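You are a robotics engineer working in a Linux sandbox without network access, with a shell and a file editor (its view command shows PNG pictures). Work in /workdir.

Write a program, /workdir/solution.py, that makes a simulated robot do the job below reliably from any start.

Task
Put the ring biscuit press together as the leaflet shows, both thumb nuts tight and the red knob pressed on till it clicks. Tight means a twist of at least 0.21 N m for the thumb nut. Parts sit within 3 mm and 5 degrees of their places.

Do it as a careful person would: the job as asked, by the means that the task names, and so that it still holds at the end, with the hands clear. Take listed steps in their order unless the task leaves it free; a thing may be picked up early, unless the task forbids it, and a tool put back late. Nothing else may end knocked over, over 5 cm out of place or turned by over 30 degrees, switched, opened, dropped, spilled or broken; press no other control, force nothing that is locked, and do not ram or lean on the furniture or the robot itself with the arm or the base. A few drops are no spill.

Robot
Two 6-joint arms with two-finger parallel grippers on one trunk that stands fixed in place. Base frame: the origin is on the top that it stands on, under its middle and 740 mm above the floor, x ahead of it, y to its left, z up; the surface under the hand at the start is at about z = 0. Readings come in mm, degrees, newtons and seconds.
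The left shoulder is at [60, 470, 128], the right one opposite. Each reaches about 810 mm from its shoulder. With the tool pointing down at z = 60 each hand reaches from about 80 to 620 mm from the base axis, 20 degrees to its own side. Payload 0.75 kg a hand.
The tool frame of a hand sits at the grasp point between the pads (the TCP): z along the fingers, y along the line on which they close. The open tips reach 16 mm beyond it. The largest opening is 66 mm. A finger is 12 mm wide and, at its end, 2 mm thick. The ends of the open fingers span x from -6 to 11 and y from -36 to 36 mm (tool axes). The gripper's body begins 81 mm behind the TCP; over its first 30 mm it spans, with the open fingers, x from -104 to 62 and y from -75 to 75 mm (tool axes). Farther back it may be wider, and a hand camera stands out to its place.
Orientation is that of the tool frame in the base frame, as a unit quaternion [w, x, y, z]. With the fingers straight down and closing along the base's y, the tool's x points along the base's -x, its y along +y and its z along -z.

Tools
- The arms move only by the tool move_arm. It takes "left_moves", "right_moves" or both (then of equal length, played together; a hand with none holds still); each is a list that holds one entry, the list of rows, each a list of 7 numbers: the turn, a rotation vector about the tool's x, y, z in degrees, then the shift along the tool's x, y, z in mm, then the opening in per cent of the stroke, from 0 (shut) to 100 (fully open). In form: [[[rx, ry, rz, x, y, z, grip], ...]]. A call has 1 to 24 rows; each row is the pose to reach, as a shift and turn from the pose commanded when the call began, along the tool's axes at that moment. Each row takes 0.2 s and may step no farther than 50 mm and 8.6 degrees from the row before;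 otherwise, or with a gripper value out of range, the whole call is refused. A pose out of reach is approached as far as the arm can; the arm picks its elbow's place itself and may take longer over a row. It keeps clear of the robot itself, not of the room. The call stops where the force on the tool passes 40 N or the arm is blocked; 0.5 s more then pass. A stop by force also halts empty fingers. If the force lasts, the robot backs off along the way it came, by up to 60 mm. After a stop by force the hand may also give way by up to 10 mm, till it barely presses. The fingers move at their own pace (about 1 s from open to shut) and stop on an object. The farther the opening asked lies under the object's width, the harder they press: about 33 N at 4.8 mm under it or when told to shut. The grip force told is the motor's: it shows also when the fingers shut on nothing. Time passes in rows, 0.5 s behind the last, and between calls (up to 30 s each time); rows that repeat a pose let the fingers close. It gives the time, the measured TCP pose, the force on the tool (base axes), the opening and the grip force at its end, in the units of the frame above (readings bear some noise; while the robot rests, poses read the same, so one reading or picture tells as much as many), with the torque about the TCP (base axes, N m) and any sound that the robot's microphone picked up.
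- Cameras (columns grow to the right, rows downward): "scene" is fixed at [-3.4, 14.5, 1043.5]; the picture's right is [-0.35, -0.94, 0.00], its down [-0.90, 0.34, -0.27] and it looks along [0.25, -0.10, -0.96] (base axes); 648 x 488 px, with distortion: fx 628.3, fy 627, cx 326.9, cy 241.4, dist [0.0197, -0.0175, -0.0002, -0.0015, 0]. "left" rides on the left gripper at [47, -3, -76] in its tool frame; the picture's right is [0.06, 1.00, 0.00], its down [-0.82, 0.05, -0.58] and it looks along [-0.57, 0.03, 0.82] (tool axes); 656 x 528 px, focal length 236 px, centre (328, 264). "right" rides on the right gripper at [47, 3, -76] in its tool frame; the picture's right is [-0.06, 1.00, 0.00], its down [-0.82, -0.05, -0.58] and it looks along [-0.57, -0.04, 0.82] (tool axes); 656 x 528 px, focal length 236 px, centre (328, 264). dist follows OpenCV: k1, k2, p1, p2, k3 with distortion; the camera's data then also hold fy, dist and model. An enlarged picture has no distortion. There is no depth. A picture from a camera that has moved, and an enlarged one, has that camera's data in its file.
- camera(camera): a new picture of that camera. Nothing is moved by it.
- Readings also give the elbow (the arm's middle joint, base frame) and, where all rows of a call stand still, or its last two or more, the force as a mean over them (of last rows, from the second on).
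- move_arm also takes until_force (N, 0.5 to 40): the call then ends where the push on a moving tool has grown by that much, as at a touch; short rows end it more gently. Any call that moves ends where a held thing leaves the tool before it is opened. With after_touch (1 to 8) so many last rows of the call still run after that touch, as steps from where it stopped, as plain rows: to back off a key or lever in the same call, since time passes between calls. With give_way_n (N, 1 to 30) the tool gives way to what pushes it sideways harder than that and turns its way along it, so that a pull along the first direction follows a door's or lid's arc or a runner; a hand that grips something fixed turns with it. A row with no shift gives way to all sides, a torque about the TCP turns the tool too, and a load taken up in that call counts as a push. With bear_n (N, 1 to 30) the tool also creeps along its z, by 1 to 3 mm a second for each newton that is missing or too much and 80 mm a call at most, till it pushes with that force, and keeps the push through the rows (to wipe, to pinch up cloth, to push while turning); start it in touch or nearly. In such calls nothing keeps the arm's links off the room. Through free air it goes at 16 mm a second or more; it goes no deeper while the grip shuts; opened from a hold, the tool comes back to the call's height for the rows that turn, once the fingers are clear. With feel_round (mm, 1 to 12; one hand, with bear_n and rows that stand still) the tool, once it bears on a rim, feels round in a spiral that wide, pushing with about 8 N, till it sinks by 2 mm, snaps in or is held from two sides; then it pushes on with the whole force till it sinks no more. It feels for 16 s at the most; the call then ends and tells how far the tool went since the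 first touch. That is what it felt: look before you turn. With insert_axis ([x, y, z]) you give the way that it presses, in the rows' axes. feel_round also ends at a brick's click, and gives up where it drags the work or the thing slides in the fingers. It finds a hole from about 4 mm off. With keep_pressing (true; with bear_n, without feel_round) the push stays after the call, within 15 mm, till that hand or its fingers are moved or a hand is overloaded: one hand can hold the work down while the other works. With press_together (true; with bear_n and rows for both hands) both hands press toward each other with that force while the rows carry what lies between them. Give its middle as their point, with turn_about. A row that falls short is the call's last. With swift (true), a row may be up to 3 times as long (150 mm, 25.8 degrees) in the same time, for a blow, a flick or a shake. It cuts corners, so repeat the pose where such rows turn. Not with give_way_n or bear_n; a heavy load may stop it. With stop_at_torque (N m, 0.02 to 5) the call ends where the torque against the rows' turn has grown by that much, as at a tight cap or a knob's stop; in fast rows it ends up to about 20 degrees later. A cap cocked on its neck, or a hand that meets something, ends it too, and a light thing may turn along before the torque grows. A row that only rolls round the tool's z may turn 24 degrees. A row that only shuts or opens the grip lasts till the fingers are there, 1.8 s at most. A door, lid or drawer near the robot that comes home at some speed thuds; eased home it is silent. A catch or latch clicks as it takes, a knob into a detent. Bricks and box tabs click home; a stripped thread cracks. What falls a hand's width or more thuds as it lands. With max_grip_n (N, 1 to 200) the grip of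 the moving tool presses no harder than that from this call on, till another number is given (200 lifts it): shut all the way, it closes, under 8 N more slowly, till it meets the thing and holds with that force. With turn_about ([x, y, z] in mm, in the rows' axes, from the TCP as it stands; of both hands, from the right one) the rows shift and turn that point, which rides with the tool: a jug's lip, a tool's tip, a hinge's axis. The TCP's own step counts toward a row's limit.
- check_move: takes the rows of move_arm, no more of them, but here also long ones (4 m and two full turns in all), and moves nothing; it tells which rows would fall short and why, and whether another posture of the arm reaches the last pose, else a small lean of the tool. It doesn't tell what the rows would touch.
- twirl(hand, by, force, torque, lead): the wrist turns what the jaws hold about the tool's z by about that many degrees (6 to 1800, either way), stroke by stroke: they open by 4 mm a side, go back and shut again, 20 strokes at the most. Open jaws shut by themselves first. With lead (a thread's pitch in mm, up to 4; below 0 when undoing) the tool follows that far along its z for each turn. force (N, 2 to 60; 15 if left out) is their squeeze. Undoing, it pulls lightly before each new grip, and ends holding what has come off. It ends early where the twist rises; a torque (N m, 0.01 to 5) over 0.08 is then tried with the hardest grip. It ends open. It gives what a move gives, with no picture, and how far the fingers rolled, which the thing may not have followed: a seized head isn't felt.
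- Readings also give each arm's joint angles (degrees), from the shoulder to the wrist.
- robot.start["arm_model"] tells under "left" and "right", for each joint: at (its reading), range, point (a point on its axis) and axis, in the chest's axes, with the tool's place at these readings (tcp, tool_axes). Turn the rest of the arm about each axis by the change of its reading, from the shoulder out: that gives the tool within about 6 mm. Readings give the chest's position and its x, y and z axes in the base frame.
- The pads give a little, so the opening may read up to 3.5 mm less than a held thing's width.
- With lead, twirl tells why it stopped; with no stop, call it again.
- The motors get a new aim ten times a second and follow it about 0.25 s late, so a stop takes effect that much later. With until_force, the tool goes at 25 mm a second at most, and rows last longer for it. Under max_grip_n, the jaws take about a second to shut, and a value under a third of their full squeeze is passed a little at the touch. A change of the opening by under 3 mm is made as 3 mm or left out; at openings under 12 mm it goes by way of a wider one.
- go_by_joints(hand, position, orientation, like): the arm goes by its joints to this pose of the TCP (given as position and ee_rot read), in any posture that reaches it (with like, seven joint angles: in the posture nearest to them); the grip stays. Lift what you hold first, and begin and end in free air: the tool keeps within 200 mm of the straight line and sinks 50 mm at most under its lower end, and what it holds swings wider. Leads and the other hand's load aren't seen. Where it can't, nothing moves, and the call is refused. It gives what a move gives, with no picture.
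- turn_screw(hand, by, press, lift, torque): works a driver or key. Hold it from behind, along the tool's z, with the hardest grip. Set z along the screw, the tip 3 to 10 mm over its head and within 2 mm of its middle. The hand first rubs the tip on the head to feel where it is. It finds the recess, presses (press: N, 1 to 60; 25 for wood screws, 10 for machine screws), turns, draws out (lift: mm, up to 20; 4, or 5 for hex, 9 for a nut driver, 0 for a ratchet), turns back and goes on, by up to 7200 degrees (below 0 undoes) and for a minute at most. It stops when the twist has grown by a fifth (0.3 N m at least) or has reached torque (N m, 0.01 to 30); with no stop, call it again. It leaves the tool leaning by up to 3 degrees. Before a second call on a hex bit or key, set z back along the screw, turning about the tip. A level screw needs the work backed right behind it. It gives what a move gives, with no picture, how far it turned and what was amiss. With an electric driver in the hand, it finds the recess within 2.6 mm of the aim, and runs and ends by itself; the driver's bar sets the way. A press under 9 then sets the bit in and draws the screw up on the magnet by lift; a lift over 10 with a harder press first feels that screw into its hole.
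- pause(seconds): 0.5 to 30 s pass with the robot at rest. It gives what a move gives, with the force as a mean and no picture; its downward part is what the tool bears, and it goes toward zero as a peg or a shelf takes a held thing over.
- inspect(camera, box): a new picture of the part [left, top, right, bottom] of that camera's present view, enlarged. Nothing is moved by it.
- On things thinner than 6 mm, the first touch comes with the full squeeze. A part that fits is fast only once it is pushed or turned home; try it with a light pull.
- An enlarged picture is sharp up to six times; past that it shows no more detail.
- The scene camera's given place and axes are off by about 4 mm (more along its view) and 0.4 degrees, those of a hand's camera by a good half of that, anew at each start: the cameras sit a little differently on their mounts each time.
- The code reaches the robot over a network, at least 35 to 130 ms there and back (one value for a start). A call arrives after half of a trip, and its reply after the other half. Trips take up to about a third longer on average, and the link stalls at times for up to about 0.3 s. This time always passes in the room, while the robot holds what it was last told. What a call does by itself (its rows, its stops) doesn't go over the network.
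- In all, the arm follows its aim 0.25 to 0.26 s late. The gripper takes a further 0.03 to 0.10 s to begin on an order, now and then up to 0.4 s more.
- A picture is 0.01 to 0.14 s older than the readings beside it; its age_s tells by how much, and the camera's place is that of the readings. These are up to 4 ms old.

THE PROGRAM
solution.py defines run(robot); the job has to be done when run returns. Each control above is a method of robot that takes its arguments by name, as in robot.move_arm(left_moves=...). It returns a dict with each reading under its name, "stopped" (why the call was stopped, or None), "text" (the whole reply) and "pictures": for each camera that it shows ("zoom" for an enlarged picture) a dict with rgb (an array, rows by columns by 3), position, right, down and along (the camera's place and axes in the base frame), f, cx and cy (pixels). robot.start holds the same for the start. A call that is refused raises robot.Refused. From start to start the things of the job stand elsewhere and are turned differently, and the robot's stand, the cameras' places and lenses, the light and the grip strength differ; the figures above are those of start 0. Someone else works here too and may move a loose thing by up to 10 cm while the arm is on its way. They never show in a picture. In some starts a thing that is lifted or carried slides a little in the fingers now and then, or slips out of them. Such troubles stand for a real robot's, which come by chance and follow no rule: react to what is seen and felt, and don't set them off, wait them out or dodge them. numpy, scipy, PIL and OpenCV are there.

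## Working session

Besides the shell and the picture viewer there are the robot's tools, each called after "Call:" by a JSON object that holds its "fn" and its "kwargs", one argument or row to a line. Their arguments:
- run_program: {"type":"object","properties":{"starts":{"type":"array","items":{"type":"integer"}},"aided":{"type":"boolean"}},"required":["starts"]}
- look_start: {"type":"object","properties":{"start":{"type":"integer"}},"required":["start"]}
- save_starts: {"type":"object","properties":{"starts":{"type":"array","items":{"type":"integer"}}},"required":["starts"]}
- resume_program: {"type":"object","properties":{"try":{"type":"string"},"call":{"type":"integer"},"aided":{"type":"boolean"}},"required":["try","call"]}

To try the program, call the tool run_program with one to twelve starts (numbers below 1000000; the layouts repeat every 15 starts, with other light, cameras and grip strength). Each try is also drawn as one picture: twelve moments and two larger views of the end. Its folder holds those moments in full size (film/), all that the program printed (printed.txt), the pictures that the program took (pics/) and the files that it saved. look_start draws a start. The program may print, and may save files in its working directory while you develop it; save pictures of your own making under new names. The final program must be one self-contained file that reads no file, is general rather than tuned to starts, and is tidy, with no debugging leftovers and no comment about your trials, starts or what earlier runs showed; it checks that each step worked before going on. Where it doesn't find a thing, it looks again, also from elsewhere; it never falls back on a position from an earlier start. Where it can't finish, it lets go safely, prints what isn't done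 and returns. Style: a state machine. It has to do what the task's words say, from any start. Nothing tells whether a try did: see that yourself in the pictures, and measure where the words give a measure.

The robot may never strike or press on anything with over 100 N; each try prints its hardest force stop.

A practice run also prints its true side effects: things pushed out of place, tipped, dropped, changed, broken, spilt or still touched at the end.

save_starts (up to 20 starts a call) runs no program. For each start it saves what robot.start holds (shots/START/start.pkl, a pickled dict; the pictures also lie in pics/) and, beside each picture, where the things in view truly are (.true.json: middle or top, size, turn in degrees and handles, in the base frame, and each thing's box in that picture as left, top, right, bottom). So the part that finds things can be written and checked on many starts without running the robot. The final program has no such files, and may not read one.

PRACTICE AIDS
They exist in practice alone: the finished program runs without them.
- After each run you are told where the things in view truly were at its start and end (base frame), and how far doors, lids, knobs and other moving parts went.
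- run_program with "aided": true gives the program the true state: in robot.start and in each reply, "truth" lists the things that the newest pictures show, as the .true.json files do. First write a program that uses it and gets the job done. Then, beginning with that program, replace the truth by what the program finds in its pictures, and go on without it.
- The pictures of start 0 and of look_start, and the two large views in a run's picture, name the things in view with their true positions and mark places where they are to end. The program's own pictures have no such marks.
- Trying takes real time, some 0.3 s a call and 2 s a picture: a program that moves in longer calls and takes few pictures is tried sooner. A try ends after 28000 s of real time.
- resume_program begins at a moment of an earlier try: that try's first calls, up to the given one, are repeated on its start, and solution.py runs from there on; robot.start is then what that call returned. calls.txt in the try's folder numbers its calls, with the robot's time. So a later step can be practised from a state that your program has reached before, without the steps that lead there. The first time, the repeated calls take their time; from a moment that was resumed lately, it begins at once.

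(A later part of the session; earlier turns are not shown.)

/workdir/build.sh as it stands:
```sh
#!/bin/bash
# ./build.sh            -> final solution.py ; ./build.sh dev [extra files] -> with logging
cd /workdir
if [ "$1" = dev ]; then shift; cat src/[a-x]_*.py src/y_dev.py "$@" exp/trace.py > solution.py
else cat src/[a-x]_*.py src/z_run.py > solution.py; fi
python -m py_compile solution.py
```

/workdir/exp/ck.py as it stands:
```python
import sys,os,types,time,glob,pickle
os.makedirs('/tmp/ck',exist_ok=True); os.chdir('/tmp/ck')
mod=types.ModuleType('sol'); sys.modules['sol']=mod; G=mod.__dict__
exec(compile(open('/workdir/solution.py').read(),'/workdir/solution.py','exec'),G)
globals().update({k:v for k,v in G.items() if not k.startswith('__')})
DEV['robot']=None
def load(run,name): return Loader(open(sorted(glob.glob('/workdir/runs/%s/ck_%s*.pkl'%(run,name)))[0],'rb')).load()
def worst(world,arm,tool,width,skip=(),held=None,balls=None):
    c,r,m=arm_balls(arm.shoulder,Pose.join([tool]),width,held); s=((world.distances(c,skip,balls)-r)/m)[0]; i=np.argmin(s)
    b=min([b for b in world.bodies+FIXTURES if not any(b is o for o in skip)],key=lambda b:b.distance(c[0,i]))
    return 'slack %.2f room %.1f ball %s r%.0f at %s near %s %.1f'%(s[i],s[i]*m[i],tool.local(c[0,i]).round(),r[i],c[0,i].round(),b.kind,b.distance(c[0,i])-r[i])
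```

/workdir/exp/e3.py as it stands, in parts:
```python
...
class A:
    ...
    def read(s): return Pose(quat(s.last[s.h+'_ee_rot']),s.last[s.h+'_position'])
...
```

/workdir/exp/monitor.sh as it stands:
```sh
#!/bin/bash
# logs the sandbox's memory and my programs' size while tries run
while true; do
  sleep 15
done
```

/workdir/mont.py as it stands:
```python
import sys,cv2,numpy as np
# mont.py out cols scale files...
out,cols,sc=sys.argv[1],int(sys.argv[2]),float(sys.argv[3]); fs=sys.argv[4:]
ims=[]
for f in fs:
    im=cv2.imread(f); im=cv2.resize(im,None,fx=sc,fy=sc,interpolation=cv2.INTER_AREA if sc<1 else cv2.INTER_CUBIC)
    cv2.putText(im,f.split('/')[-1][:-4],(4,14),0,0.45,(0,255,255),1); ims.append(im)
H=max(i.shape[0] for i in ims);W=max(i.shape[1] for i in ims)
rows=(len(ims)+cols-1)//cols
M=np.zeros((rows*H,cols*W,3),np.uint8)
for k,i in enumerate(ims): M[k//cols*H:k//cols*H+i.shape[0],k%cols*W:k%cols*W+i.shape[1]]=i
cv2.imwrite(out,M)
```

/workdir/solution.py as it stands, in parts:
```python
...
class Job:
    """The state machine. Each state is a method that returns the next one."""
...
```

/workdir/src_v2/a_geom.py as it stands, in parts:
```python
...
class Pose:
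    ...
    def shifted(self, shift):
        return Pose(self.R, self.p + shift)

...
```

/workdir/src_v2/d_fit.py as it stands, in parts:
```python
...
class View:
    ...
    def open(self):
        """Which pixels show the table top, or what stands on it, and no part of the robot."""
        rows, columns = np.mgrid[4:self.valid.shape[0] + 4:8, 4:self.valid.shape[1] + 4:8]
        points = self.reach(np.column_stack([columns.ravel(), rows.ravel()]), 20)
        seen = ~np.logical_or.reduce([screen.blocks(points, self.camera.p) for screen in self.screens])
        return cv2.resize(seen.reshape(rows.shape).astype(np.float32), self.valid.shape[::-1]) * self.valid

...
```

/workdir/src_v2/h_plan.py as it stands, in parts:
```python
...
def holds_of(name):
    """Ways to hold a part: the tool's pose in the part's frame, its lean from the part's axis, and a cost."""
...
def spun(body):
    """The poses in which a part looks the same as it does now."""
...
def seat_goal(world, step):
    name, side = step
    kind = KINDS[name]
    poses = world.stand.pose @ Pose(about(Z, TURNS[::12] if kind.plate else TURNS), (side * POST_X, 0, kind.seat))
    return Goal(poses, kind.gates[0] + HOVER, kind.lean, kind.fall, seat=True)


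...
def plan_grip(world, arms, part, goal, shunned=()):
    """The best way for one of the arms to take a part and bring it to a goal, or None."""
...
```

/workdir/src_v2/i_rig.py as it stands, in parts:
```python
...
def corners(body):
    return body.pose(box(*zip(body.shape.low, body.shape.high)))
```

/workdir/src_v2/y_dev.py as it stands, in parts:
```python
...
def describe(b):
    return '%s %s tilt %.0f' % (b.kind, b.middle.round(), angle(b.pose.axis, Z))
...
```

```bash
cd /workdir; awk '{print $1,$3}' /tmp/monitor.log | sort -k2 -n | head -3; sed -n '8p;20p;40p;60p;100p' /tmp/monitor.log | cut -c1-300; wc -l /tmp/monitor.log; pkill -f monitor.sh; cut -c1-60 runs/030_start93/calls.txt | awk '{printf "%s:%s:%s ", $1,$2,substr($4,1,3)}' | cut -c1-3000
```

```text
23:34:25 782
23:33:20 784
23:35:08 784
23:28:05 avail 2414 | 443:21M/1132s 7923:16M/0s 7924:16M/0s 7927:255M/13s 7928:16M/0s 7931:282M/8s 7932:15M/0s 7935:240M/7s 7938:283M/10s 8129:16M/0s 8147:110M/2s 8157:16M/0s 8158:16M/0s 8161:115M/3s 8164:111M/3s 8170:15M/0s 8174:111M/3s 8294:15M/0s 8297:106M/2s 8302:15M/0s 8305:101M/1s 8312:15M/0s 
23:32:16 avail 825 | 443:21M/1137s 7923:16M/0s 7924:16M/0s 7927:252M/54s 7928:16M/0s 7931:311M/52s 7932:15M/0s 7935:303M/46s 7938:290M/52s 8129:16M/0s 8147:222M/43s 8157:16M/0s 8158:16M/0s 8161:310M/44s 8164:268M/43s 8170:16M/0s 8174:264M/42s 8294:15M/0s 8297:253M/38s 8302:16M/1s 8305:268M/36s 8312:
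23:39:06 avail 1731 | 443:21M/1145s 7923:16M/2s 7924:16M/1s 7927:166M/106s 7928:16M/2s 7931:213M/111s 7932:15M/1s 7935:210M/103s 7938:201M/111s 8129:16M/1s 8147:163M/103s 8157:16M/1s 8158:16M/1s 8161:218M/104s 8164:278M/112s 8170:16M/1s 8174:184M/103s 8294:15M/1s 8297:165M/104s 8302:16M/1s 8305:188M
23:44:54 avail 1741 | 443:21M/1153s 7923:16M/4s 7924:16M/4s 7927:166M/140s 7928:16M/4s 7931:213M/185s 7932:16M/4s 7935:210M/141s 7938:250M/184s 8129:16M/4s 8147:164M/147s 8157:16M/4s 8158:16M/4s 8161:218M/135s 8164:214M/148s 8170:16M/4s 8174:184M/138s 8294:15M/4s 8297:165M/139s 8302:16M/4s 8305:206M
23:56:15 avail 1681 | 443:21M/1169s 7923:16M/10s 7924:16M/11s 7927:167M/196s 7928:16M/10s 7931:255M/326s 7932:16M/11s 7935:210M/202s 7938:250M/317s 8129:16M/10s 8147:164M/224s 8157:16M/10s 8158:16M/11s 8161:218M/200s 8164:214M/226s 8170:16M/10s 8174:185M/198s 8294:16M/11s 8297:165M/201s 8302:16M/10s
182 /tmp/monitor.log
1:1.8:mov 2:3.2:mov 3:8.2:mov 4:13.4:mov 5:13.4:ins 6:13.5:ins 7:13.6:ins 8:13.7:ins 9:13.8:ins 10:13.8:ins 11:13.9:ins 12:14.0:ins 13:14.1:ins 14:14.6:ins 15:14.6:ins 16:14.7:ins 17:14.8:ins 18:15.0:ins 19:15.1:ins 20:15.2:ins 21:15.3:ins 22:50.6:mov 23:52.6:mov 24:52.7:ins 25:52.8:ins 26:54.6:mov 27:56.0:mov 28:57.0:mov 29:58.3:mov 30:60.5:mov 31:60.6:ins 32:67.9:mov 33:69.9:mov 34:75.8:mov 35:77.0:mov 36:77.0:ins 37:77.1:ins 38:79.6:mov 39:81.0:mov 40:82.0:mov 41:83.2:mov 42:84.6:mov 43:84.7:ins 44:84.8:ins 45:95.8:mov 46:96.5:mov 47:96.6:ins 48:96.7:ins 49:99.7:mov 50:101.1:mov 51:102.0:mov 52:102.8:mov 53:105.0:mov 54:105.0:ins 55:112.1:mov 56:114.3:mov 57:114.3:ins 58:116.3:mov 59:117.7:mov 60:119.0:mov 61:121.0:mov 62:128.0:mov 63:133.8:mov 64:134.6:mov 65:134.7:ins 66:134.8:ins 67:134.8:ins 68:134.9:ins 69:135.0:ins 70:135.1:ins 71:135.1:ins 72:135.2:ins 73:135.3:ins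 74:135.8:ins 75:135.9:ins 76:135.9:ins 77:136.0:ins 78:136.2:ins 79:136.3:ins 80:136.4:ins 81:136.4:ins 82:147.8:ins 83:147.8:ins 84:150.7:ins 85:150.8:ins 86:150.9:ins 87:150.9:ins 88:151.0:ins 89:151.1:ins 90:151.2:ins 91:151.2:ins 92:151.3:ins 93:151.7:ins 94:151.8:ins 95:151.8:ins 96:151.9:ins 97:152.2:ins 98:152.2:ins 99:152.3:ins 100:152.4:ins 101:168.2:ins 102:168.3:ins 103:171.4:ins 104:171.4:ins 105:171.5:ins 106:171.6:ins 107:171.7:ins 108:171.7:ins 109:171.8:ins 110:171.9:ins 111:172.0:ins 112:172.3:ins 113:172.4:ins 114:172.4:ins 115:172.5:ins 116:172.8:ins 117:172.9:ins 118:172.9:ins 119:173.0:ins 120:184.8:ins 121:184.9:ins 122:185.7:ins 123:185.8:ins 124:199.4:mov 125:199.4:ins 126:199.8:ins 127:199.9:ins 128:200.0:ins 129:200.0:ins 130:200.1:ins 131:200.2:ins 132:200.2:ins 133:200.3:ins 134:200.4:ins 135:212.6:mov 136:215.1:mov 137:215.2:ins 138:215.7:ins 139:215.8:ins 140:215.8:ins 141:215.9:ins 142:216.0:ins 143:216.1:ins 144:216.1:ins 145:216.2:ins 146:216.3:ins 147:229.0:mov 148:232.1:mov 149:232.2:ins 150:232.3:ins 151:232.4:ins 152:232.5:ins 153:232.6:ins 154:232.6:ins 155:232.7:ins 156:232.8:ins 157:232.8:ins 158:232.9:ins 159:242.3:mov 160:246.8:mov 161:246.9:ins 162:247.3:ins 163:247.3:ins 164:247.4:ins 165:247.5:ins 166:247.6:ins 167:247.6:ins 168:247.7:ins 169:247.8:ins 170:247.9:ins 171:258.4:mov 172:263.2:mov 173:263.2:ins 174:263.4:ins 175:263.4:ins 176:263.5:ins 177:263.6:ins 178:263.6:ins 179:263.7:ins 180:263.8:ins 181:263.9:ins 182:263.9:ins 183:275.9:mov 184:280.1:mov 185:280.2:ins 186:280.6:ins 187:280.6:ins 188:280.7:ins 189:280.8:ins 190:280.9:ins 191:280.9:ins 192:281.0:ins 193:281.1:ins 194:281.2:ins 195:291.5:mov 196:295.5:mov 197:295.6:ins 198:295.9:ins 199:295.9:ins 200:296.0:ins 201:296.1:ins 202:296.1:ins 203:296.2:ins 204:296.3:ins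 205:296.4:ins 206:296.4:ins 207:305.6:mov 208:311.7:mov 209:315.1:mov 210:315.1:ins 211:315.2:ins 212:315.3:ins 213:315.4:ins 214:315.4:ins 215:315.5:ins 216:315.6:ins 217:315.7:ins 218:315.7:ins 219:315.8:ins 220:325.8:mov 221:329.2:mov 222:335.2:mov 223:338.6:mov 224:338.6:ins 225:338.8:ins 226:338.8:
```

View /workdir/runs/030_start93/film.png

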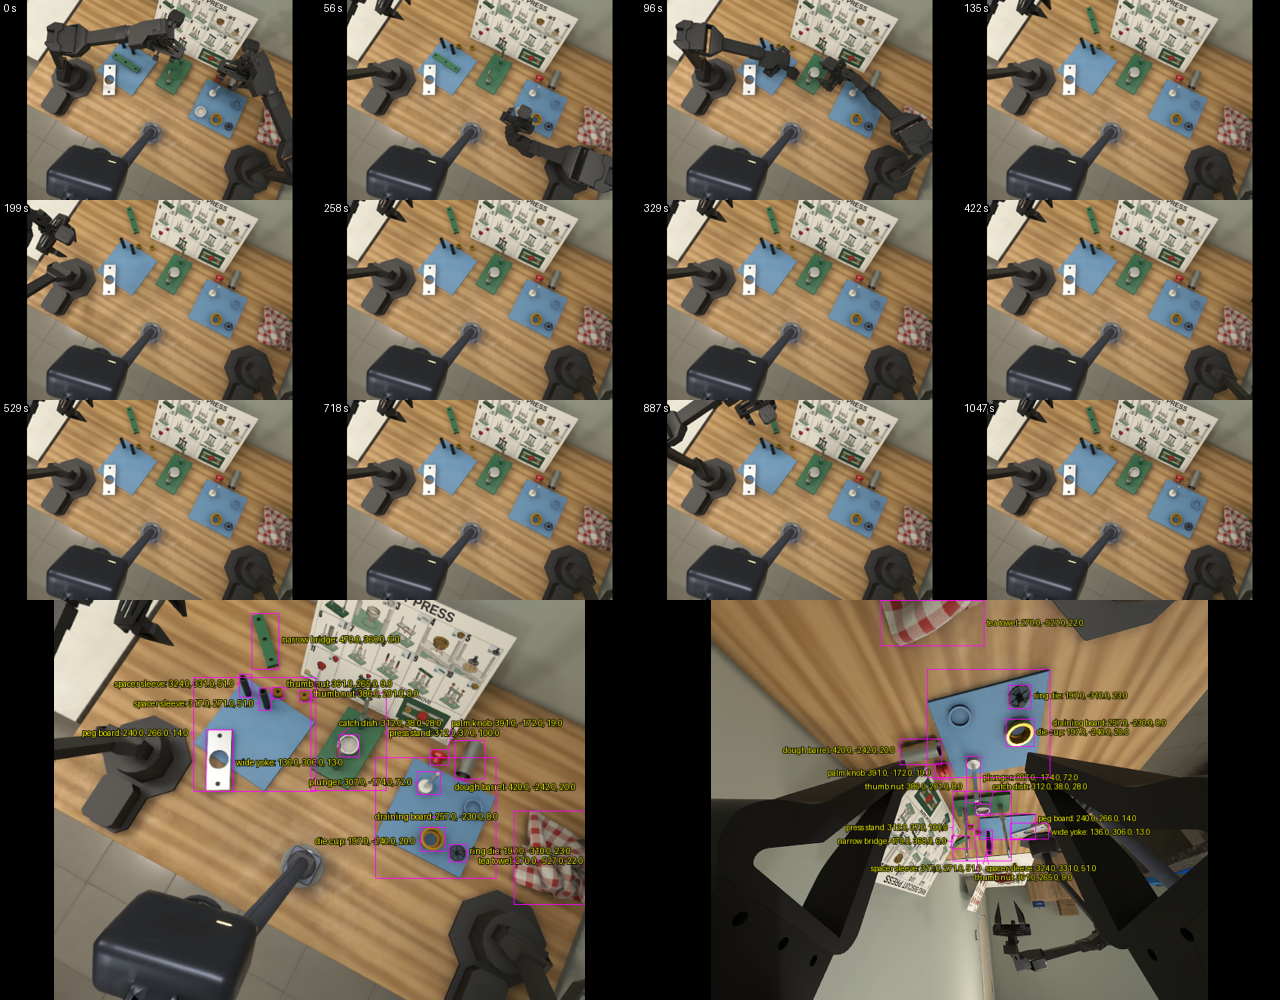

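View /workdir/runs/030_start99/film.png

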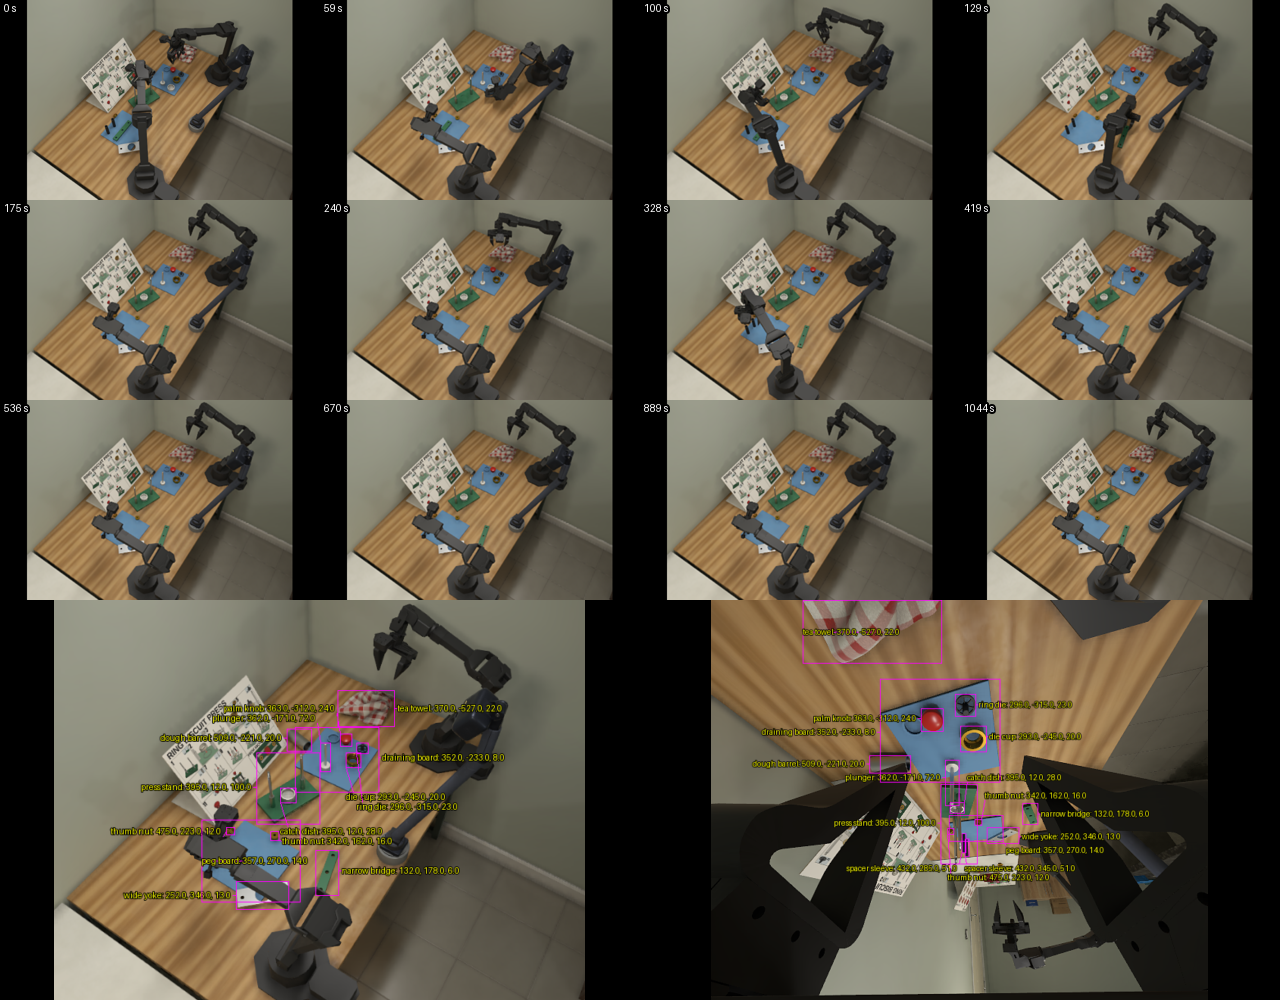

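```bash
cd /workdir; cat src/y_dev.py | cut -c1-220; cat exp/trace.py | head -40; cat exp/res.py
```

```text
# ---------------------------------------------------------------- DEV ONLY
import pickle, time, os, sys, traceback, functools, base64, zlib
np.set_printoptions(precision=2, suppress=True, linewidth=200)
DEV = dict(n=0, calls=0, clock=0.0, t0=time.time(), truth=None, state='')
NAMES = {'press stand': 'stand', 'catch dish': 'dish', 'wide yoke': 'yoke', 'die cup': 'cup', 'ring die': 'die', 'dough barrel': 'barrel', 'plunger': 'plunger',
         'spacer sleeve': 'sleeve', 'narrow bridge': 'bridge', 'thumb nut': 'nut', 'palm knob': 'knob', 'draining board': 'board', 'peg board': 'board', 'press leaflet': 'leaflet'}
def log(*a):
    with open('log.txt', 'a') as f: print('[%d %.0fs %.0f]' % (DEV['calls'], DEV['clock'], time.time() - DEV['t0']), *a, file=f)
_call = Rig.call
def call(self, name, **kw):
    r = _call(self, name, **kw); DEV['calls'] += 1
    if 'clock' in r: DEV['clock'] = r['clock']
    if r.get('truth'): DEV['truth'] = r['truth']
    if name != 'inspect':
        with open('moves.txt', 'a') as f: print(DEV['calls'], DEV['state'], {k: v for k, v in kw.items() if 'moves' not in k}, [len(v[0]) for k, v in kw.items() if 'moves' in k], r['text'].replace('\n', ' | '), file=f)
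        if r['stopped']: log('STOPPED', r['stopped'])
        for k in r:
            if 'sound' in k or 'heard' in k:
                if r[k]: log('SOUND', k, r[k])
    return r
Rig.call = call
_send = Arm.send
def send(self, commands, *a, **kw):
    q0, s0, t0 = self.q.copy(), joints_for(self.shoulder, self.sent), DEV['clock']
    s = _send(self, commands, *a, **kw)
    with open('ctl.pkl', 'ab') as f: pickle.dump(dict(side=self.side, q0=q0, s0=s0, rows=joints_for(self.shoulder, commands), q=self.q.copy(), F=self.force, T=self.torque, t0=t0, t=DEV['clock'], stopped=s, held=self.held
    return s
Arm.send = send
_follow = Arm.follow
def follow(self, rows, *a, **kw):
    s = _follow(self, rows, *a, **kw); T = rows[-1]
    log('   move', self.side[0], len(rows), 'to', T(PAD), 'err', self.pose(PAD) - T(PAD), rotvec(self.pose.R @ T.R.T), 'F', self.force, 'w %.1f' % self.width)
    return s
Arm.follow = follow
_snap = Rig.snap
def snap(self, arm, *a, **kw):
    DEV['truth'] = None
    v = _snap(self, arm, *a, **kw); DEV['n'] += 1; v.tag = DEV['n']; v.who = arm.side if arm else 'scene'
    T = DEV['truth']; T = T['things'] if isinstance(T, dict) else T or []
    for t in T: DEV.setdefault('known', {}).setdefault(NAMES.get(t['name']), []).append((DEV['calls'], t))
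    return v
Rig.snap = snap
def overlay(view, bodies, others):
    im = (255 * (view.rgb[:, :, ::-1] / 255.) ** 0.75).astype(np.uint8).copy()
    for u in view.outline(bodies, others, step=7)[1]: cv2.circle(im, (int(u[0] * 16), int(u[1] * 16)), 14, (255, 0, 255), -1, cv2.LINE_AA, 4)
    return im
def bare(v):
    return dict(jpg=cv2.imencode('.jpg', v.rgb, [cv2.IMWRITE_JPEG_QUALITY, 98, cv2.IMWRITE_JPEG_SAMPLING_FACTOR, cv2.IMWRITE_JPEG_SAMPLING_FACTOR_444])[1], valid=cv2.imencode('.png', v.valid)[1], R=v.camera.R, p=v.camera
_locate = locate
def locate(views, bodies, others=(), *a, **kw):
    f = _locate(views, bodies, others, *a, **kw)
    if not views or not hasattr(views[0], 'tag') or DEV.get('quiet'): return f
    moved = [b.moved(f.motion) for b in bodies]; c = f.pivot if f.pivot is not None else bodies[0].middle
    name = 'f%03d_%s_%s' % (views[0].tag, DEV['state'], bodies[0].kind)
    log('  fit', name, [v.who for v in views], 'score %.2f n %d' % (f.score, f.count), 'shift', f.motion(c) - c, 'turn', rotvec(f.motion.R), 'sd', None if f.doubt is None else np.sqrt(np.diag(f.doubt)))
    T = [t for n, t in DEV.get('known', {}).get(bodies[0].kind, []) if n > DEV['calls'] - len(views) - 1]
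    if T and bodies[0].kind != 'stand':
        t = min(T, key=lambda t: norm(t['centre'] - moved[0].middle)); log('      truth', t['centre'], 'tilt', t['tilt'], 'yaw', t['yaw'], 'mine-truth', moved[0].middle - t['centre'], 'tilt %.1f' % angle(moved[0].pose.ax
    cv2.imwrite(name + '.jpg', np.hstack([cv2.resize(overlay(v, moved, others), (int(v.rgb.shape[1] * 528 / v.rgb.shape[0]), 528)) for v in views]))
    pk = lambda B: [(b.kind, b.pose.R, b.pose.p) for b in B if b.kind in SHAPES]
    pickle.dump(dict(views=[bare(v) for v in views], bodies=pk(bodies), others=pk(others), a=a, kw=kw, motion=(f.motion.R, f.motion.p), score=f.score), open(name + '.pkl', 'wb'))
    return f
_learn = ArmModel.learn
def learn(self, q, fit):
    T = fit.motion.inv() @ self.true(q)
    with open('model.pkl', 'ab') as f: pickle.dump((self.shoulder, q, T.R, T.p, fit.pivot, fit.doubt), f)
    _learn(self, q, fit)
ArmModel.learn = learn
def truth_body(t):
    k = NAMES[t['name']]; b = Body(k, Pose()); R = about(Z, t['yaw'] + (90 if k == 'leaflet' else 0))
    if k in ('stand', 'board', 'leaflet'): return b.at(Pose(R, [*t['centre'][:2], 0]))
    return b.at(Pose(R, np.array(t['centre']) - R @ b.centre))
class Saver(pickle.Pickler):
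    def persistent_id(self, o):
        if o is DEV.get('robot'): return ('robot',)
        if isinstance(o, type) and o.__name__ in globals() and globals()[o.__name__] is o and o.__name__ != 'Rotation': return ('class', o.__name__)
        if isinstance(o, (Shape, Hull)):
            for k, s in SHAPES.items():
                if o is s: return ('shape', k)
class Loader(pickle.Unpickler):
    def persistent_load(self, i): return DEV['robot'] if i[0] == 'robot' else globals()[i[1]] if i[0] == 'class' else SHAPES[i[1]]
def describe(b):
    return '%s %s tilt %.0f' % (b.kind, b.middle.round(), angle(b.pose.axis, Z))
def against_truth(world):
    out = []
    for b in world.bodies:
        T = [t for n, t in DEV.get('known', {}).get(b.kind, [])]
        t = min(T, key=lambda t: norm(t['centre'] - b.middle), default=None)
        out.append(describe(b) + ('' if t is None or b.kind not in KINDS else ' (e%.0f t%.0f)' % (norm(t['centre'] - b.middle), t.get('tilt', 0))))
    log('  world:', '; '.join(out))
_take_stock = Job.take_stock
def take_stock(self, views):
    _take_stock(self, views); against_truth(self.world)
    for v in views:
        if not hasattr(v, 'tag'): continue
        im = v.rgb[:, :, ::-1].copy()
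        for b in self.world.bodies:
            for u in v.outline([b], [o for o in self.world.bodies if o is not b], 4)[1]: cv2.circle(im, (int(u[0]), int(u[1])), 1 + im.shape[1] // 1000, (255, 0, 255), -1)
        cv2.imwrite('stock_%03d_%s.jpg' % (v.tag, v.who), im)
        pickle.dump(bare(v), open('stock_%03d_%s.pkl' % (v.tag, v.who), 'wb'))
Job.take_stock = take_stock
def quietly(fn):
    def w(*a, **kw):
        DEV['quiet'] = DEV.get('quiet', 0) + 1
        try: return fn(*a, **kw)
        finally: DEV['quiet'] -= 1
    return w
_find, _weigh = quietly(find), weigh
def find(views, kind, *a, **kw):
    f = _find(views, kind, *a, **kw)
    log('  find', kind, None if f is None else '%s q %.2f g %.1f %s' % (describe(f.body), f.quality, f.gain, getattr(f.view, 'who', '')))
    return f
def weigh(views, body, *a, **kw):
    f = (_weigh if len(views) == 1 else quietly(_weigh))(views, body, *a, **kw)
    if not DEV.get('quiet'): log('  weigh', describe(f.body), 'q %.2f g %.1f' % (f.quality, f.gain))
    return f
def traced(name):
    fn = getattr(Job, name)
    @functools.wraps(fn)
    def w(self, *a):
        DEV['state'] = name; log('STATE', name, self.step)
        if name in CHECKPOINTS:
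            with open('ck_%03d_%s.pkl' % (DEV['calls'], name), 'wb') as f: Saver(f).dump(self)
        try: r = fn(self, *a)
        except Trouble as e: log('TROUBLE', name, e); raise
        except Exception: log('FAULT', traceback.format_exc()); raise
        if name == 'choose' and r == self.reach:
            g = self.grip; put = g.target @ g.in_hand.inv()
            log('  plan', describe(g.part), g.arm.side, 'seat' if g.goal.seat else 'ASIDE tilt %.0f' % angle(g.target.axis, Z), 'cost %.1f' % g.cost, 'pad', g.in_hand.local(PAD), 'lean %.0f' % angle(g.in_hand.axis, -Z), 
        if name in ('align', 'check_hold') and self.arm.held: log('  in hand: pad', self.arm.held.pose.local(PAD), 'axis', self.arm.held.pose.axis)
        if name in ('verify',) and self.step in self.world.placed: b = self.world.placed[self.step]; log('  placed', self.world.stand.pose.local(b.pose.p), 'tilt %.1f' % angle(b.pose.axis, Z))
        if name == 'reach_nut': t = self.turning; log('  turning', t.arm.side, 'lean', t.lean, 'first', t.first, 'arc', t.arc)
        if name in ('spin', 'tighten'): log('  turned', self.turned[self.step], 'twist %.2f' % self.twist(), np.array(self.twists))
        return r
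    setattr(Job, name, w)
_pass_gate = Job.pass_gate
def pass_gate(self, gate, offset):
    r = _pass_gate(self, gate, offset); log('  gate', gate, 'offset', offset, 'height %.1f' % self.height(), r); return r
Job.pass_gate = pass_gate
CHECKPOINTS = ('choose', 'carry', 'reach_nut', 'press_knob', 'tighten', 'recover', 'survey', 'align')
for _n in 'rise survey audit back_out search choose tick_off reach inspect_part grasp lift check_hold carry set_aside put_down align insert verify reach_nut spin tighten check_nut press_knob recover finish'.split(): traced(_n)
def run(robot):
    DEV['robot'] = robot
    try:
        if 'RESUME' in globals():
            job = Loader(open(RESUME, 'rb')).load(); DEV['calls'] = int(os.path.basename(RESUME).split('_')[1])
            job.rise = getattr(job, globals().get('RESUME_AT') or os.path.basename(RESUME)[:-4].split('_', 2)[2])
        else: job = Job(robot)
        job.run()
    except Exception:
        log(traceback.format_exc()); print(traceback.format_exc()[-600:])
    log('END cpu %.0f' % time.process_time())
RESUME='/workdir/runs/025_start72/ck_511_choose.pkl'
```

```bash
cd /workdir; cat > exp/early.py <<'E'
# stop once the yoke has been planned
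_choose = Job.choose
def choose(self):
    r = _choose(self)
    return None if self.step[0] == 'yoke' else r
Job.choose = choose
E
./build.sh dev exp/early.py; tail -12 solution.py
```

```text
for _n in 'rise survey audit back_out search choose tick_off reach inspect_part grasp lift check_hold carry set_aside put_down align insert verify reach_nut spin tighten check_nut press_knob recover finish'.split(): traced(_n)
def run(robot):
    DEV['robot'] = robot
    try:
        if 'RESUME' in globals():
            job = Loader(open(RESUME, 'rb')).load(); DEV['calls'] = int(os.path.basename(RESUME).split('_')[1])
            job.rise = getattr(job, globals().get('RESUME_AT') or os.path.basename(RESUME)[:-4].split('_', 2)[2])
        else: job = Job(robot)
        job.run()
    except Exception:
        log(traceback.format_exc()); print(traceback.format_exc()[-600:])
    log('END cpu %.0f' % time.process_time())
```

Call:
{"fn": "run_program", "kwargs": {
  "starts": [93,99],
  "aided": true
}}

```text
start 93: the program ran to its end; ended at 82 s after 45 calls; force stops 0; side effects: none; picture: runs/031_start93/film.png
truly, at the start (base frame, mm): press stand middle [312.0, 37.0, 100.0], turned 177.0 degrees; catch dish middle [197.0, -160.0, 17.0], turned -90.0 degrees; wide yoke middle [136.0, 306.0, 13.0], turned 28.0 degrees; die cup middle [197.0, -240.0, 20.0], turned -90.0 degrees; ring die middle [197.0, -310.0, 23.0], turned -90.0 degrees; dough barrel middle [420.0, -242.0, 20.0], turned 92.0 degrees; plunger middle [307.0, -174.0, 72.0], turned 71.0 degrees; spacer sleeve middle [324.0, 331.0, 51.0], turned -97.0 degrees; spacer sleeve middle [317.0, 271.0, 51.0], turned -97.0 degrees; narrow bridge middle [252.0, 279.0, 14.0], turned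 -97.0 degrees; thumb nut middle [386.0, 201.0, 8.0], turned -22.0 degrees; thumb nut middle [361.0, 265.0, 9.0], turned -31.0 degrees; palm knob middle [391.0, -172.0, 19.0], turned -177.0 degrees; draining board middle [257.0, -230.0, 8.0], turned -90.0 degrees; press leaflet middle [532.0, 29.0, 133.0], turned -90.0 degrees; peg board middle [240.0, 266.0, 14.0], turned -97.0 degrees
truly, at the end (base frame, mm): press stand middle [312.0, 37.0, 100.0], turned 177.0 degrees; catch dish middle [313.0, 37.0, 28.0], turned -106.0 degrees; wide yoke middle [136.0, 306.0, 13.0], turned 28.0 degrees; die cup middle [197.0, -240.0, 20.0], turned -90.0 degrees; ring die middle [197.0, -310.0, 23.0], turned -90.0 degrees; dough barrel middle [420.0, -242.0, 20.0], turned 92.0 degrees; plunger middle [307.0, -174.0, 72.0], turned 71.0 degrees; spacer sleeve middle [324.0, 331.0, 51.0], turned -97.0 degrees; spacer sleeve middle [317.0, 271.0, 51.0], turned -97.0 degrees; narrow bridge middle [252.0, 279.0, 14.0], turned -97.0 degrees; thumb nut middle [386.0, 201.0, 8.0], turned -22.0 degrees; thumb nut middle [361.0, 265.0, 9.0], turned -31.0 degrees; palm knob middle [391.0, -172.0, 19.0], turned -177.0 degrees; press leaflet middle [532.0, 29.0, 133.0], turned -90.0 degrees; draining board middle [257.0, -230.0, 8.0], turned -90.0 degrees; peg board middle [240.0, 266.0, 14.0], turned -97.0 degrees

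start 99: the program ran to its end; ended at 86 s after 44 calls; force stops 0; side effects: none; picture: runs/031_start99/film.png
truly, at the start (base frame, mm): press stand middle [395.0, 12.0, 100.0], turned -109.0 degrees; catch dish middle [290.0, -166.0, 17.0], turned -88.0 degrees; wide yoke middle [252.0, 346.0, 13.0], turned 44.0 degrees; die cup middle [293.0, -245.0, 20.0], turned -88.0 degrees; ring die middle [296.0, -315.0, 23.0], turned -88.0 degrees; dough barrel middle [509.0, -221.0, 20.0], turned 77.0 degrees; plunger middle [362.0, -171.0, 72.0], turned 177.0 degrees; spacer sleeve middle [432.0, 345.0, 51.0], turned -90.0 degrees; spacer sleeve middle [432.0, 285.0, 51.0], turned -90.0 degrees; narrow bridge middle [367.0, 285.0, 14.0], turned -90.0 degrees; thumb nut middle [342.0, 162.0, 16.0], turned 126.0 degrees; thumb nut middle [475.0, 223.0, 12.0], turned 173.0 degrees; palm knob middle [363.0, -312.0, 24.0], turned 9.0 degrees; draining board middle [352.0, -233.0, 8.0], turned -88.0 degrees; peg board middle [357.0, 270.0, 14.0], turned -90.0 degrees; press leaflet middle [631.0, 22.0, 133.0], turned -89.0 degrees
truly, at the end (base frame, mm): press stand middle [395.0, 12.0, 100.0], turned -109.0 degrees; catch dish middle [395.0, 13.0, 28.0], turned -74.0 degrees; wide yoke middle [252.0, 346.0, 13.0], turned 44.0 degrees; die cup middle [293.0, -245.0, 20.0], turned -88.0 degrees; ring die middle [296.0, -315.0, 23.0], turned -88.0 degrees; dough barrel middle [509.0, -221.0, 20.0], turned 77.0 degrees; plunger middle [362.0, -171.0, 72.0], turned 177.0 degrees; spacer sleeve middle [432.0, 345.0, 51.0], turned -90.0 degrees; spacer sleeve middle [432.0, 285.0, 51.0], turned -90.0 degrees; narrow bridge middle [367.0,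 285.0, 14.0], turned -90.0 degrees; thumb nut middle [342.0, 162.0, 16.0], turned 126.0 degrees; palm knob middle [363.0, -312.0, 24.0], turned 9.0 degrees; peg board middle [357.0, 270.0, 14.0], turned -90.0 degrees; press leaflet middle [631.0, 22.0, 133.0], turned -89.0 degrees; draining board middle [352.0, -233.0, 8.0], turned -88.0 degrees
```

```bash
cd /workdir; for r in 031_start93 031_start99; do grep -v "   move\|  fit\|truth" runs/$r/log.txt | cut -c1-700; ls runs/$r | grep ck_; done
```

```text
[0 0s 1] STATE rise ('dish', 0)
[2 4s 4] STATE survey ('dish', 0)
[21 14s 33]   find stand stand [318.  46.  98.] tilt 0 q 0.69 g 7.0 scene
[21 14s 40]   find leaflet leaflet [539.  46. 133.] tilt 0 q 0.75 g 13.7 right
[21 14s 44]   find board board [ 264. -223.    2.] tilt 0 q 0.91 g 16.6 scene
[21 14s 48]   find board board [246. 277.   3.] tilt 0 q 0.85 g 13.4 scene
[21 14s 55]   find knob knob [ 397. -163.   20.] tilt 68 q 0.58 g 3.0 scene
[21 14s 61]   find cup cup [ 202. -232.   20.] tilt 1 q 0.72 g 8.5 scene
[21 14s 70]   find yoke yoke [141. 318.   7.] tilt 3 q 0.76 g 9.0 scene
[21 14s 77]   find bridge bridge [257. 289.  15.] tilt 1 q 0.80 g 10.4 scene
[21 14s 82]   find dish dish [ 202. -152.   18.] tilt 1 q 0.80 g 8.4 scene
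[21 14s 88]   find plunger plunger [ 313. -166.   72.] tilt 1 q 0.69 g 7.6 scene
[21 14s 93]   find sleeve sleeve [322. 282.  50.] tilt 179 q 0.85 g 6.4 scene
[21 14s 96]   find sleeve sleeve [330. 342.  50.] tilt 179 q 0.85 g 6.1 scene
[21 14s 102]   find die die [ 200. -301.   24.] tilt 1 q 0.73 g 5.8 right
[21 14s 108]   find nut nut [392. 211.   8.] tilt 2 q 0.72 g 5.2 scene
[21 14s 114]   find nut nut [367. 276.   6.] tilt 12 q 0.72 g 3.6 scene
[21 14s 118]   find barrel barrel [ 424. -233.   17.] tilt 88 q 0.61 g 3.9 right
[21 14s 118]   world: stand [318.  46. 100.] tilt 0; knob [ 397. -163.   20.] tilt 68 (e11 t66); cup [ 202. -232.   20.] tilt 1 (e9 t0); yoke [140. 317.  11.] tilt 3 (e12 t0); bridge [257. 289.  15.] tilt 1 (e11 t0); dish [ 202. -152.   18.] tilt 1 (e9 t0); plunger [ 313. -166.   72.] tilt 1 (e9 t0); sleeve [322. 282.  51.] tilt 179 (e12 t0); sleeve [330. 342.  51.] tilt 179 (e12 t0); die [ 200. -301.   24.] tilt 1 (e9 t0); nut [392. 211.   8.] tilt 2 (e11 t0); nut [366. 275.   9.] tilt 12 (e12 t11); barrel [ 423. -236.   20.] tilt 88 (e6 t90); leaflet [540.  47. 132.] tilt 0; board [ 263. -222.    4.] tilt 0; board [246. 277.   4.] tilt 0
[21 14s 118] STATE search ('dish', 0)
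[21 14s 118] STATE choose ('dish', 0)
[21 14s 122]   plan dish [ 202. -152.   18.] tilt 1 right seat cost 2.7 pad [ 0.  0. 17.] lean 45 pick q [  46.    3.  142.   81.   36. -126.] put q [ 56.  30.  95.  58.  25. -78.] at [317.93  46.15  19.  ]
[21 14s 122] STATE reach ('dish', 0)
[22 49s 143] STATE inspect_part ('dish', 0)
[24 49s 146]   weigh dish [ 195. -153.   16.] tilt 1 q 0.77 g 5.6
[24 49s 146] STATE grasp ('dish', 0)
[28 55s 152] STATE lift ('dish', 0)
[29 57s 155] STATE check_hold ('dish', 0)
[30 57s 157]   in hand: pad [ 0.03  0.19 16.58] axis [-0.71  0.   -0.71]
[30 57s 157] STATE carry ('dish', 0)
[33 69s 173] STATE align ('dish', 0)
[35 69s 178]   in hand: pad [ 0.47  0.25 16.37] axis [-0.7   0.   -0.71]
[35 69s 178] STATE insert ('dish', 0)
[41 78s 190]   gate 4 offset [0. 0. 0.] height 0.8 True
[43 82s 194] STATE verify ('dish', 0)
[45 82s 198]   placed [ 0.33  0.31 19.01] tilt 0.5
[45 82s 198] STATE choose ('dish', 0)
[45 82s 198] STATE tick_off ('dish', 0)
[45 82s 198] STATE choose ('dish', 0)
[45 82s 203] END cpu 106
ck_002_survey.pkl
ck_021_choose.pkl
ck_030_carry.pkl
ck_033_align.pkl
ck_045_choose.pkl
f006_check_hold_dish.jpg
f006_check_hold_dish.pkl
stock_001_scene.jpg
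stock_001_scene.pkl
stock_002_left.jpg
stock_002_left.pkl
stock_003_right.jpg
stock_003_right.pkl
[0 0s 1] STATE rise ('dish', 0)
[2 4s 4] STATE survey ('dish', 0)
[21 15s 34]   find stand stand [401.  14.  96.] tilt 0 q 0.71 g 7.1 scene
[21 15s 41]   find leaflet leaflet [635.  22. 129.] tilt 0 q 0.67 g 8.1 scene
[21 15s 45]   find board board [ 357. -230.    1.] tilt 0 q 0.85 g 15.1 scene
[21 15s 50]   find board board [361. 273.   3.] tilt 0 q 0.68 g 10.9 left
[21 15s 56]   find knob knob [ 368. -310.   25.] tilt 8 q 0.52 g 2.1 right
[21 15s 63]   find cup cup [ 296. -242.   18.] tilt 1 q 0.75 g 8.3 right
[21 15s 69]   find yoke yoke [254. 373.   5.] tilt 2 q 0.77 g 4.3 right
[21 15s 75]   find bridge bridge [371. 289.  13.] tilt 0 q 0.87 g 8.6 left
[21 15s 81]   find dish dish [ 293. -160.   17.] tilt 1 q 0.80 g 8.6 scene
[21 15s 88]   find plunger plunger [ 367. -167.   72.] tilt 0 q 0.75 g 8.4 right
[21 15s 94]   find sleeve sleeve [437. 349.  50.] tilt 179 q 0.85 g 3.6 left
[21 15s 99]   find sleeve sleeve [436. 289.  50.] tilt 0 q 0.78 g 3.2 left
[21 15s 104]   find die die [ 298. -309.   24.] tilt 1 q 0.73 g 6.0 scene
[21 15s 112]   find nut nut [349. 163.  10.] tilt 1 q 0.77 g 4.7 scene
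[21 15s 118]   find nut nut [477. 225.  12.] tilt 50 q 0.64 g 1.7 right
[21 15s 122]   find barrel barrel [ 514. -219.   20.] tilt 91 q 0.69 g 5.1 right
[21 15s 122]   world: stand [399.  16. 100.] tilt 0; knob [ 368. -311.   26.] tilt 8 (e5 t0); cup [ 296. -243.   20.] tilt 1 (e4 t0); yoke [254. 369.   7.] tilt 2 (e24 t0); bridge [371. 290.  14.] tilt 0 (e6 t0); dish [ 293. -160.   17.] tilt 1 (e7 t0); plunger [ 367. -167.   72.] tilt 0 (e6 t0); sleeve [436. 349.  51.] tilt 179 (e6 t0); sleeve [436. 289.  51.] tilt 0 (e6 t0); die [ 298. -309.   24.] tilt 1 (e7 t0); nut [349. 163.  10.] tilt 1 (e9 t0); nut [477. 225.  12.] tilt 50 (e3 t44); barrel [ 514. -219.   20.] tilt 91 (e5 t90); leaflet [633.  24. 132.] tilt 0; board [ 356. -228.    4.] tilt 0; board [361. 273.   4.] tilt 0
[21 15s 122] STATE search ('dish', 0)
[21 15s 122] STATE choose ('dish', 0)
[21 15s 125]   plan dish [ 293. -160.   17.] tilt 1 right seat cost 2.0 pad [ 0.  0. 17.] lean 52 pick q [ 76.  28. 106. -50.  75. 136.] put q [ 71.  56.  49. -53.  81. 103.] at [398.91  16.27  19.  ]
[21 15s 125] STATE reach ('dish', 0)
[23 55s 149] STATE inspect_part ('dish', 0)
[25 55s 152]   weigh dish [ 297. -166.   19.] tilt 1 q 0.71 g 5.3
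[25 55s 153]   find dish dish [ 299. -167.   19.] tilt 1 q 0.74 g 3.3 right
[25 55s 153] STATE grasp ('dish', 0)
[29 62s 160] STATE lift ('dish', 0)
[30 65s 162] STATE check_hold ('dish', 0)
[31 65s 165]   in hand: pad [-0.11  0.1  15.99] axis [-0.8 -0.  -0.6]
[31 65s 165] STATE carry ('dish', 0)
[33 75s 178] STATE align ('dish', 0)
[35 75s 183]   in hand: pad [-0.    0.12 16.18] axis [-0.8  -0.01 -0.6 ]
[35 75s 183] STATE insert ('dish', 0)
[39 82s 191]   gate 4 offset [0. 0. 0.] height 2.2 True
[42 86s 196] STATE verify ('dish', 0)
[44 86s 199]   placed [ 0.53  0.22 18.74] tilt 0.1
[44 86s 199] STATE choose ('dish', 0)
[44 86s 199] STATE tick_off ('dish', 0)
[44 86s 199] STATE choose ('dish', 0)
[44 86s 209] END cpu 114
ck_002_survey.pkl
ck_021_choose.pkl
ck_031_carry.pkl
ck_033_align.pkl
ck_044_choose.pkl
f006_check_hold_dish.jpg
f006_check_hold_dish.pkl
stock_001_scene.jpg
stock_001_scene.pkl
stock_002_left.jpg
stock_002_left.pkl
stock_003_right.jpg
stock_003_right.pkl
```

```bash
cd /workdir; export OMP_NUM_THREADS=1 OPENBLAS_NUM_THREADS=1; cat > exp/t_yoke.py <<'E'
exec(open('/workdir/exp/ck.py').read())
for run,ck in (('031_start93','045'),('031_start99','044')):
    j=load(run,ck); w=j.world; y=[b for b in w.loose if b.kind=='yoke'][0]; goal=seat_goal(w,('yoke',0))
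    print(run,describe(y),corners(y).round(1)[::2])
    for dz in (0,1,2,3,4,6,8):
        p0=y.pose; y.pose=p0.shifted(dz*Z); t=time.time(); g=plan_grip(w,j.rig.arms,y,goal)
        print('  dz',dz,g and (g.arm.side,round(g.cost,1)),'%.1fs'%(time.time()-t))
        tool=spun(y)[0]@next(h for h,l,c in holds_of('yoke') if l==0)
        print('     ',worst(w,j.rig.arms[0],tool,66,[y]))
        y.pose=p0
E
python3 exp/t_yoke.py; python3 mont.py view/y.png 2 0.5 runs/031_start93/stock_001_scene.jpg runs/031_start99/stock_001_scene.jpg runs/031_start99/stock_002_left.jpg runs/031_start99/stock_003_right.jpg
```

```text
031_start93 yoke [140. 317.  11.] tilt 3 [[195.7 378.9   9.8]
 [222.8 327.6   8.5]
 [ 57.8 306.4   3.1]
 [ 84.9 255.1   1.8]]
  dz 0 None 2.0s
      slack -2.14 room -14.1 ball [ 17. -51. -54.] r13 at [127. 366.  81.] near foot -14.1
  dz 1 None 1.6s
      slack -2.14 room -14.1 ball [ 17. -51. -54.] r13 at [127. 366.  82.] near foot -14.1
  dz 2 None 1.5s
      slack -2.14 room -14.1 ball [ 17. -51. -54.] r13 at [127. 366.  83.] near foot -14.1
  dz 3 None 1.4s
      slack -2.14 room -14.1 ball [ 17. -51. -54.] r13 at [127. 366.  84.] near foot -14.1
  dz 4 None 1.4s
      slack -2.14 room -14.1 ball [ 17. -51. -54.] r13 at [127. 366.  85.] near foot -14.1
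  dz 6 None 1.6s
      slack -2.14 room -14.1 ball [ 17. -51. -54.] r13 at [127. 366.  87.] near foot -14.1
  dz 8 None 1.4s
      slack -2.14 room -14.1 ball [ 17. -51. -54.] r13 at [127. 366.  89.] near foot -14.1
031_start99 yoke [254. 369.   7.] tilt 2 [[292.1 443.    3.5]
 [330.9 400.    2.1]
 [176.3 338.5   1.3]
 [215.2 295.4  -0.2]]
  dz 0 None 0.9s
      slack -3.94 room -3.9 ball [-1. 35. 15.] r1 at [274. 341.   5.] near board -3.9
  dz 1 None 1.0s
      slack -2.94 room -2.9 ball [-1. 35. 15.] r1 at [274. 341.   6.] near board -2.9
  dz 2 None 0.9s
      slack -1.94 room -1.9 ball [-1. 35. 15.] r1 at [274. 341.   7.] near board -1.9
  dz 3 None 0.8s
      slack -0.94 room -0.9 ball [-1. 35. 15.] r1 at [274. 341.   8.] near board -0.9
  dz 4 ('left', np.float64(12.3)) 1.1s
      slack 0.06 room 0.1 ball [-1. 35. 15.] r1 at [274. 341.   9.] near board 0.1
  dz 6 ('left', np.float64(7.4)) 1.3s
      slack 2.06 room 2.1 ball [-1. 35. 15.] r1 at [274. 341.  11.] near board 2.1
  dz 8 ('left', np.float64(7.4)) 1.2s
      slack 3.86 room 30.9 ball [-10. -65. -93.] r14 at [201. 406. 123.] near foot 30.9
```

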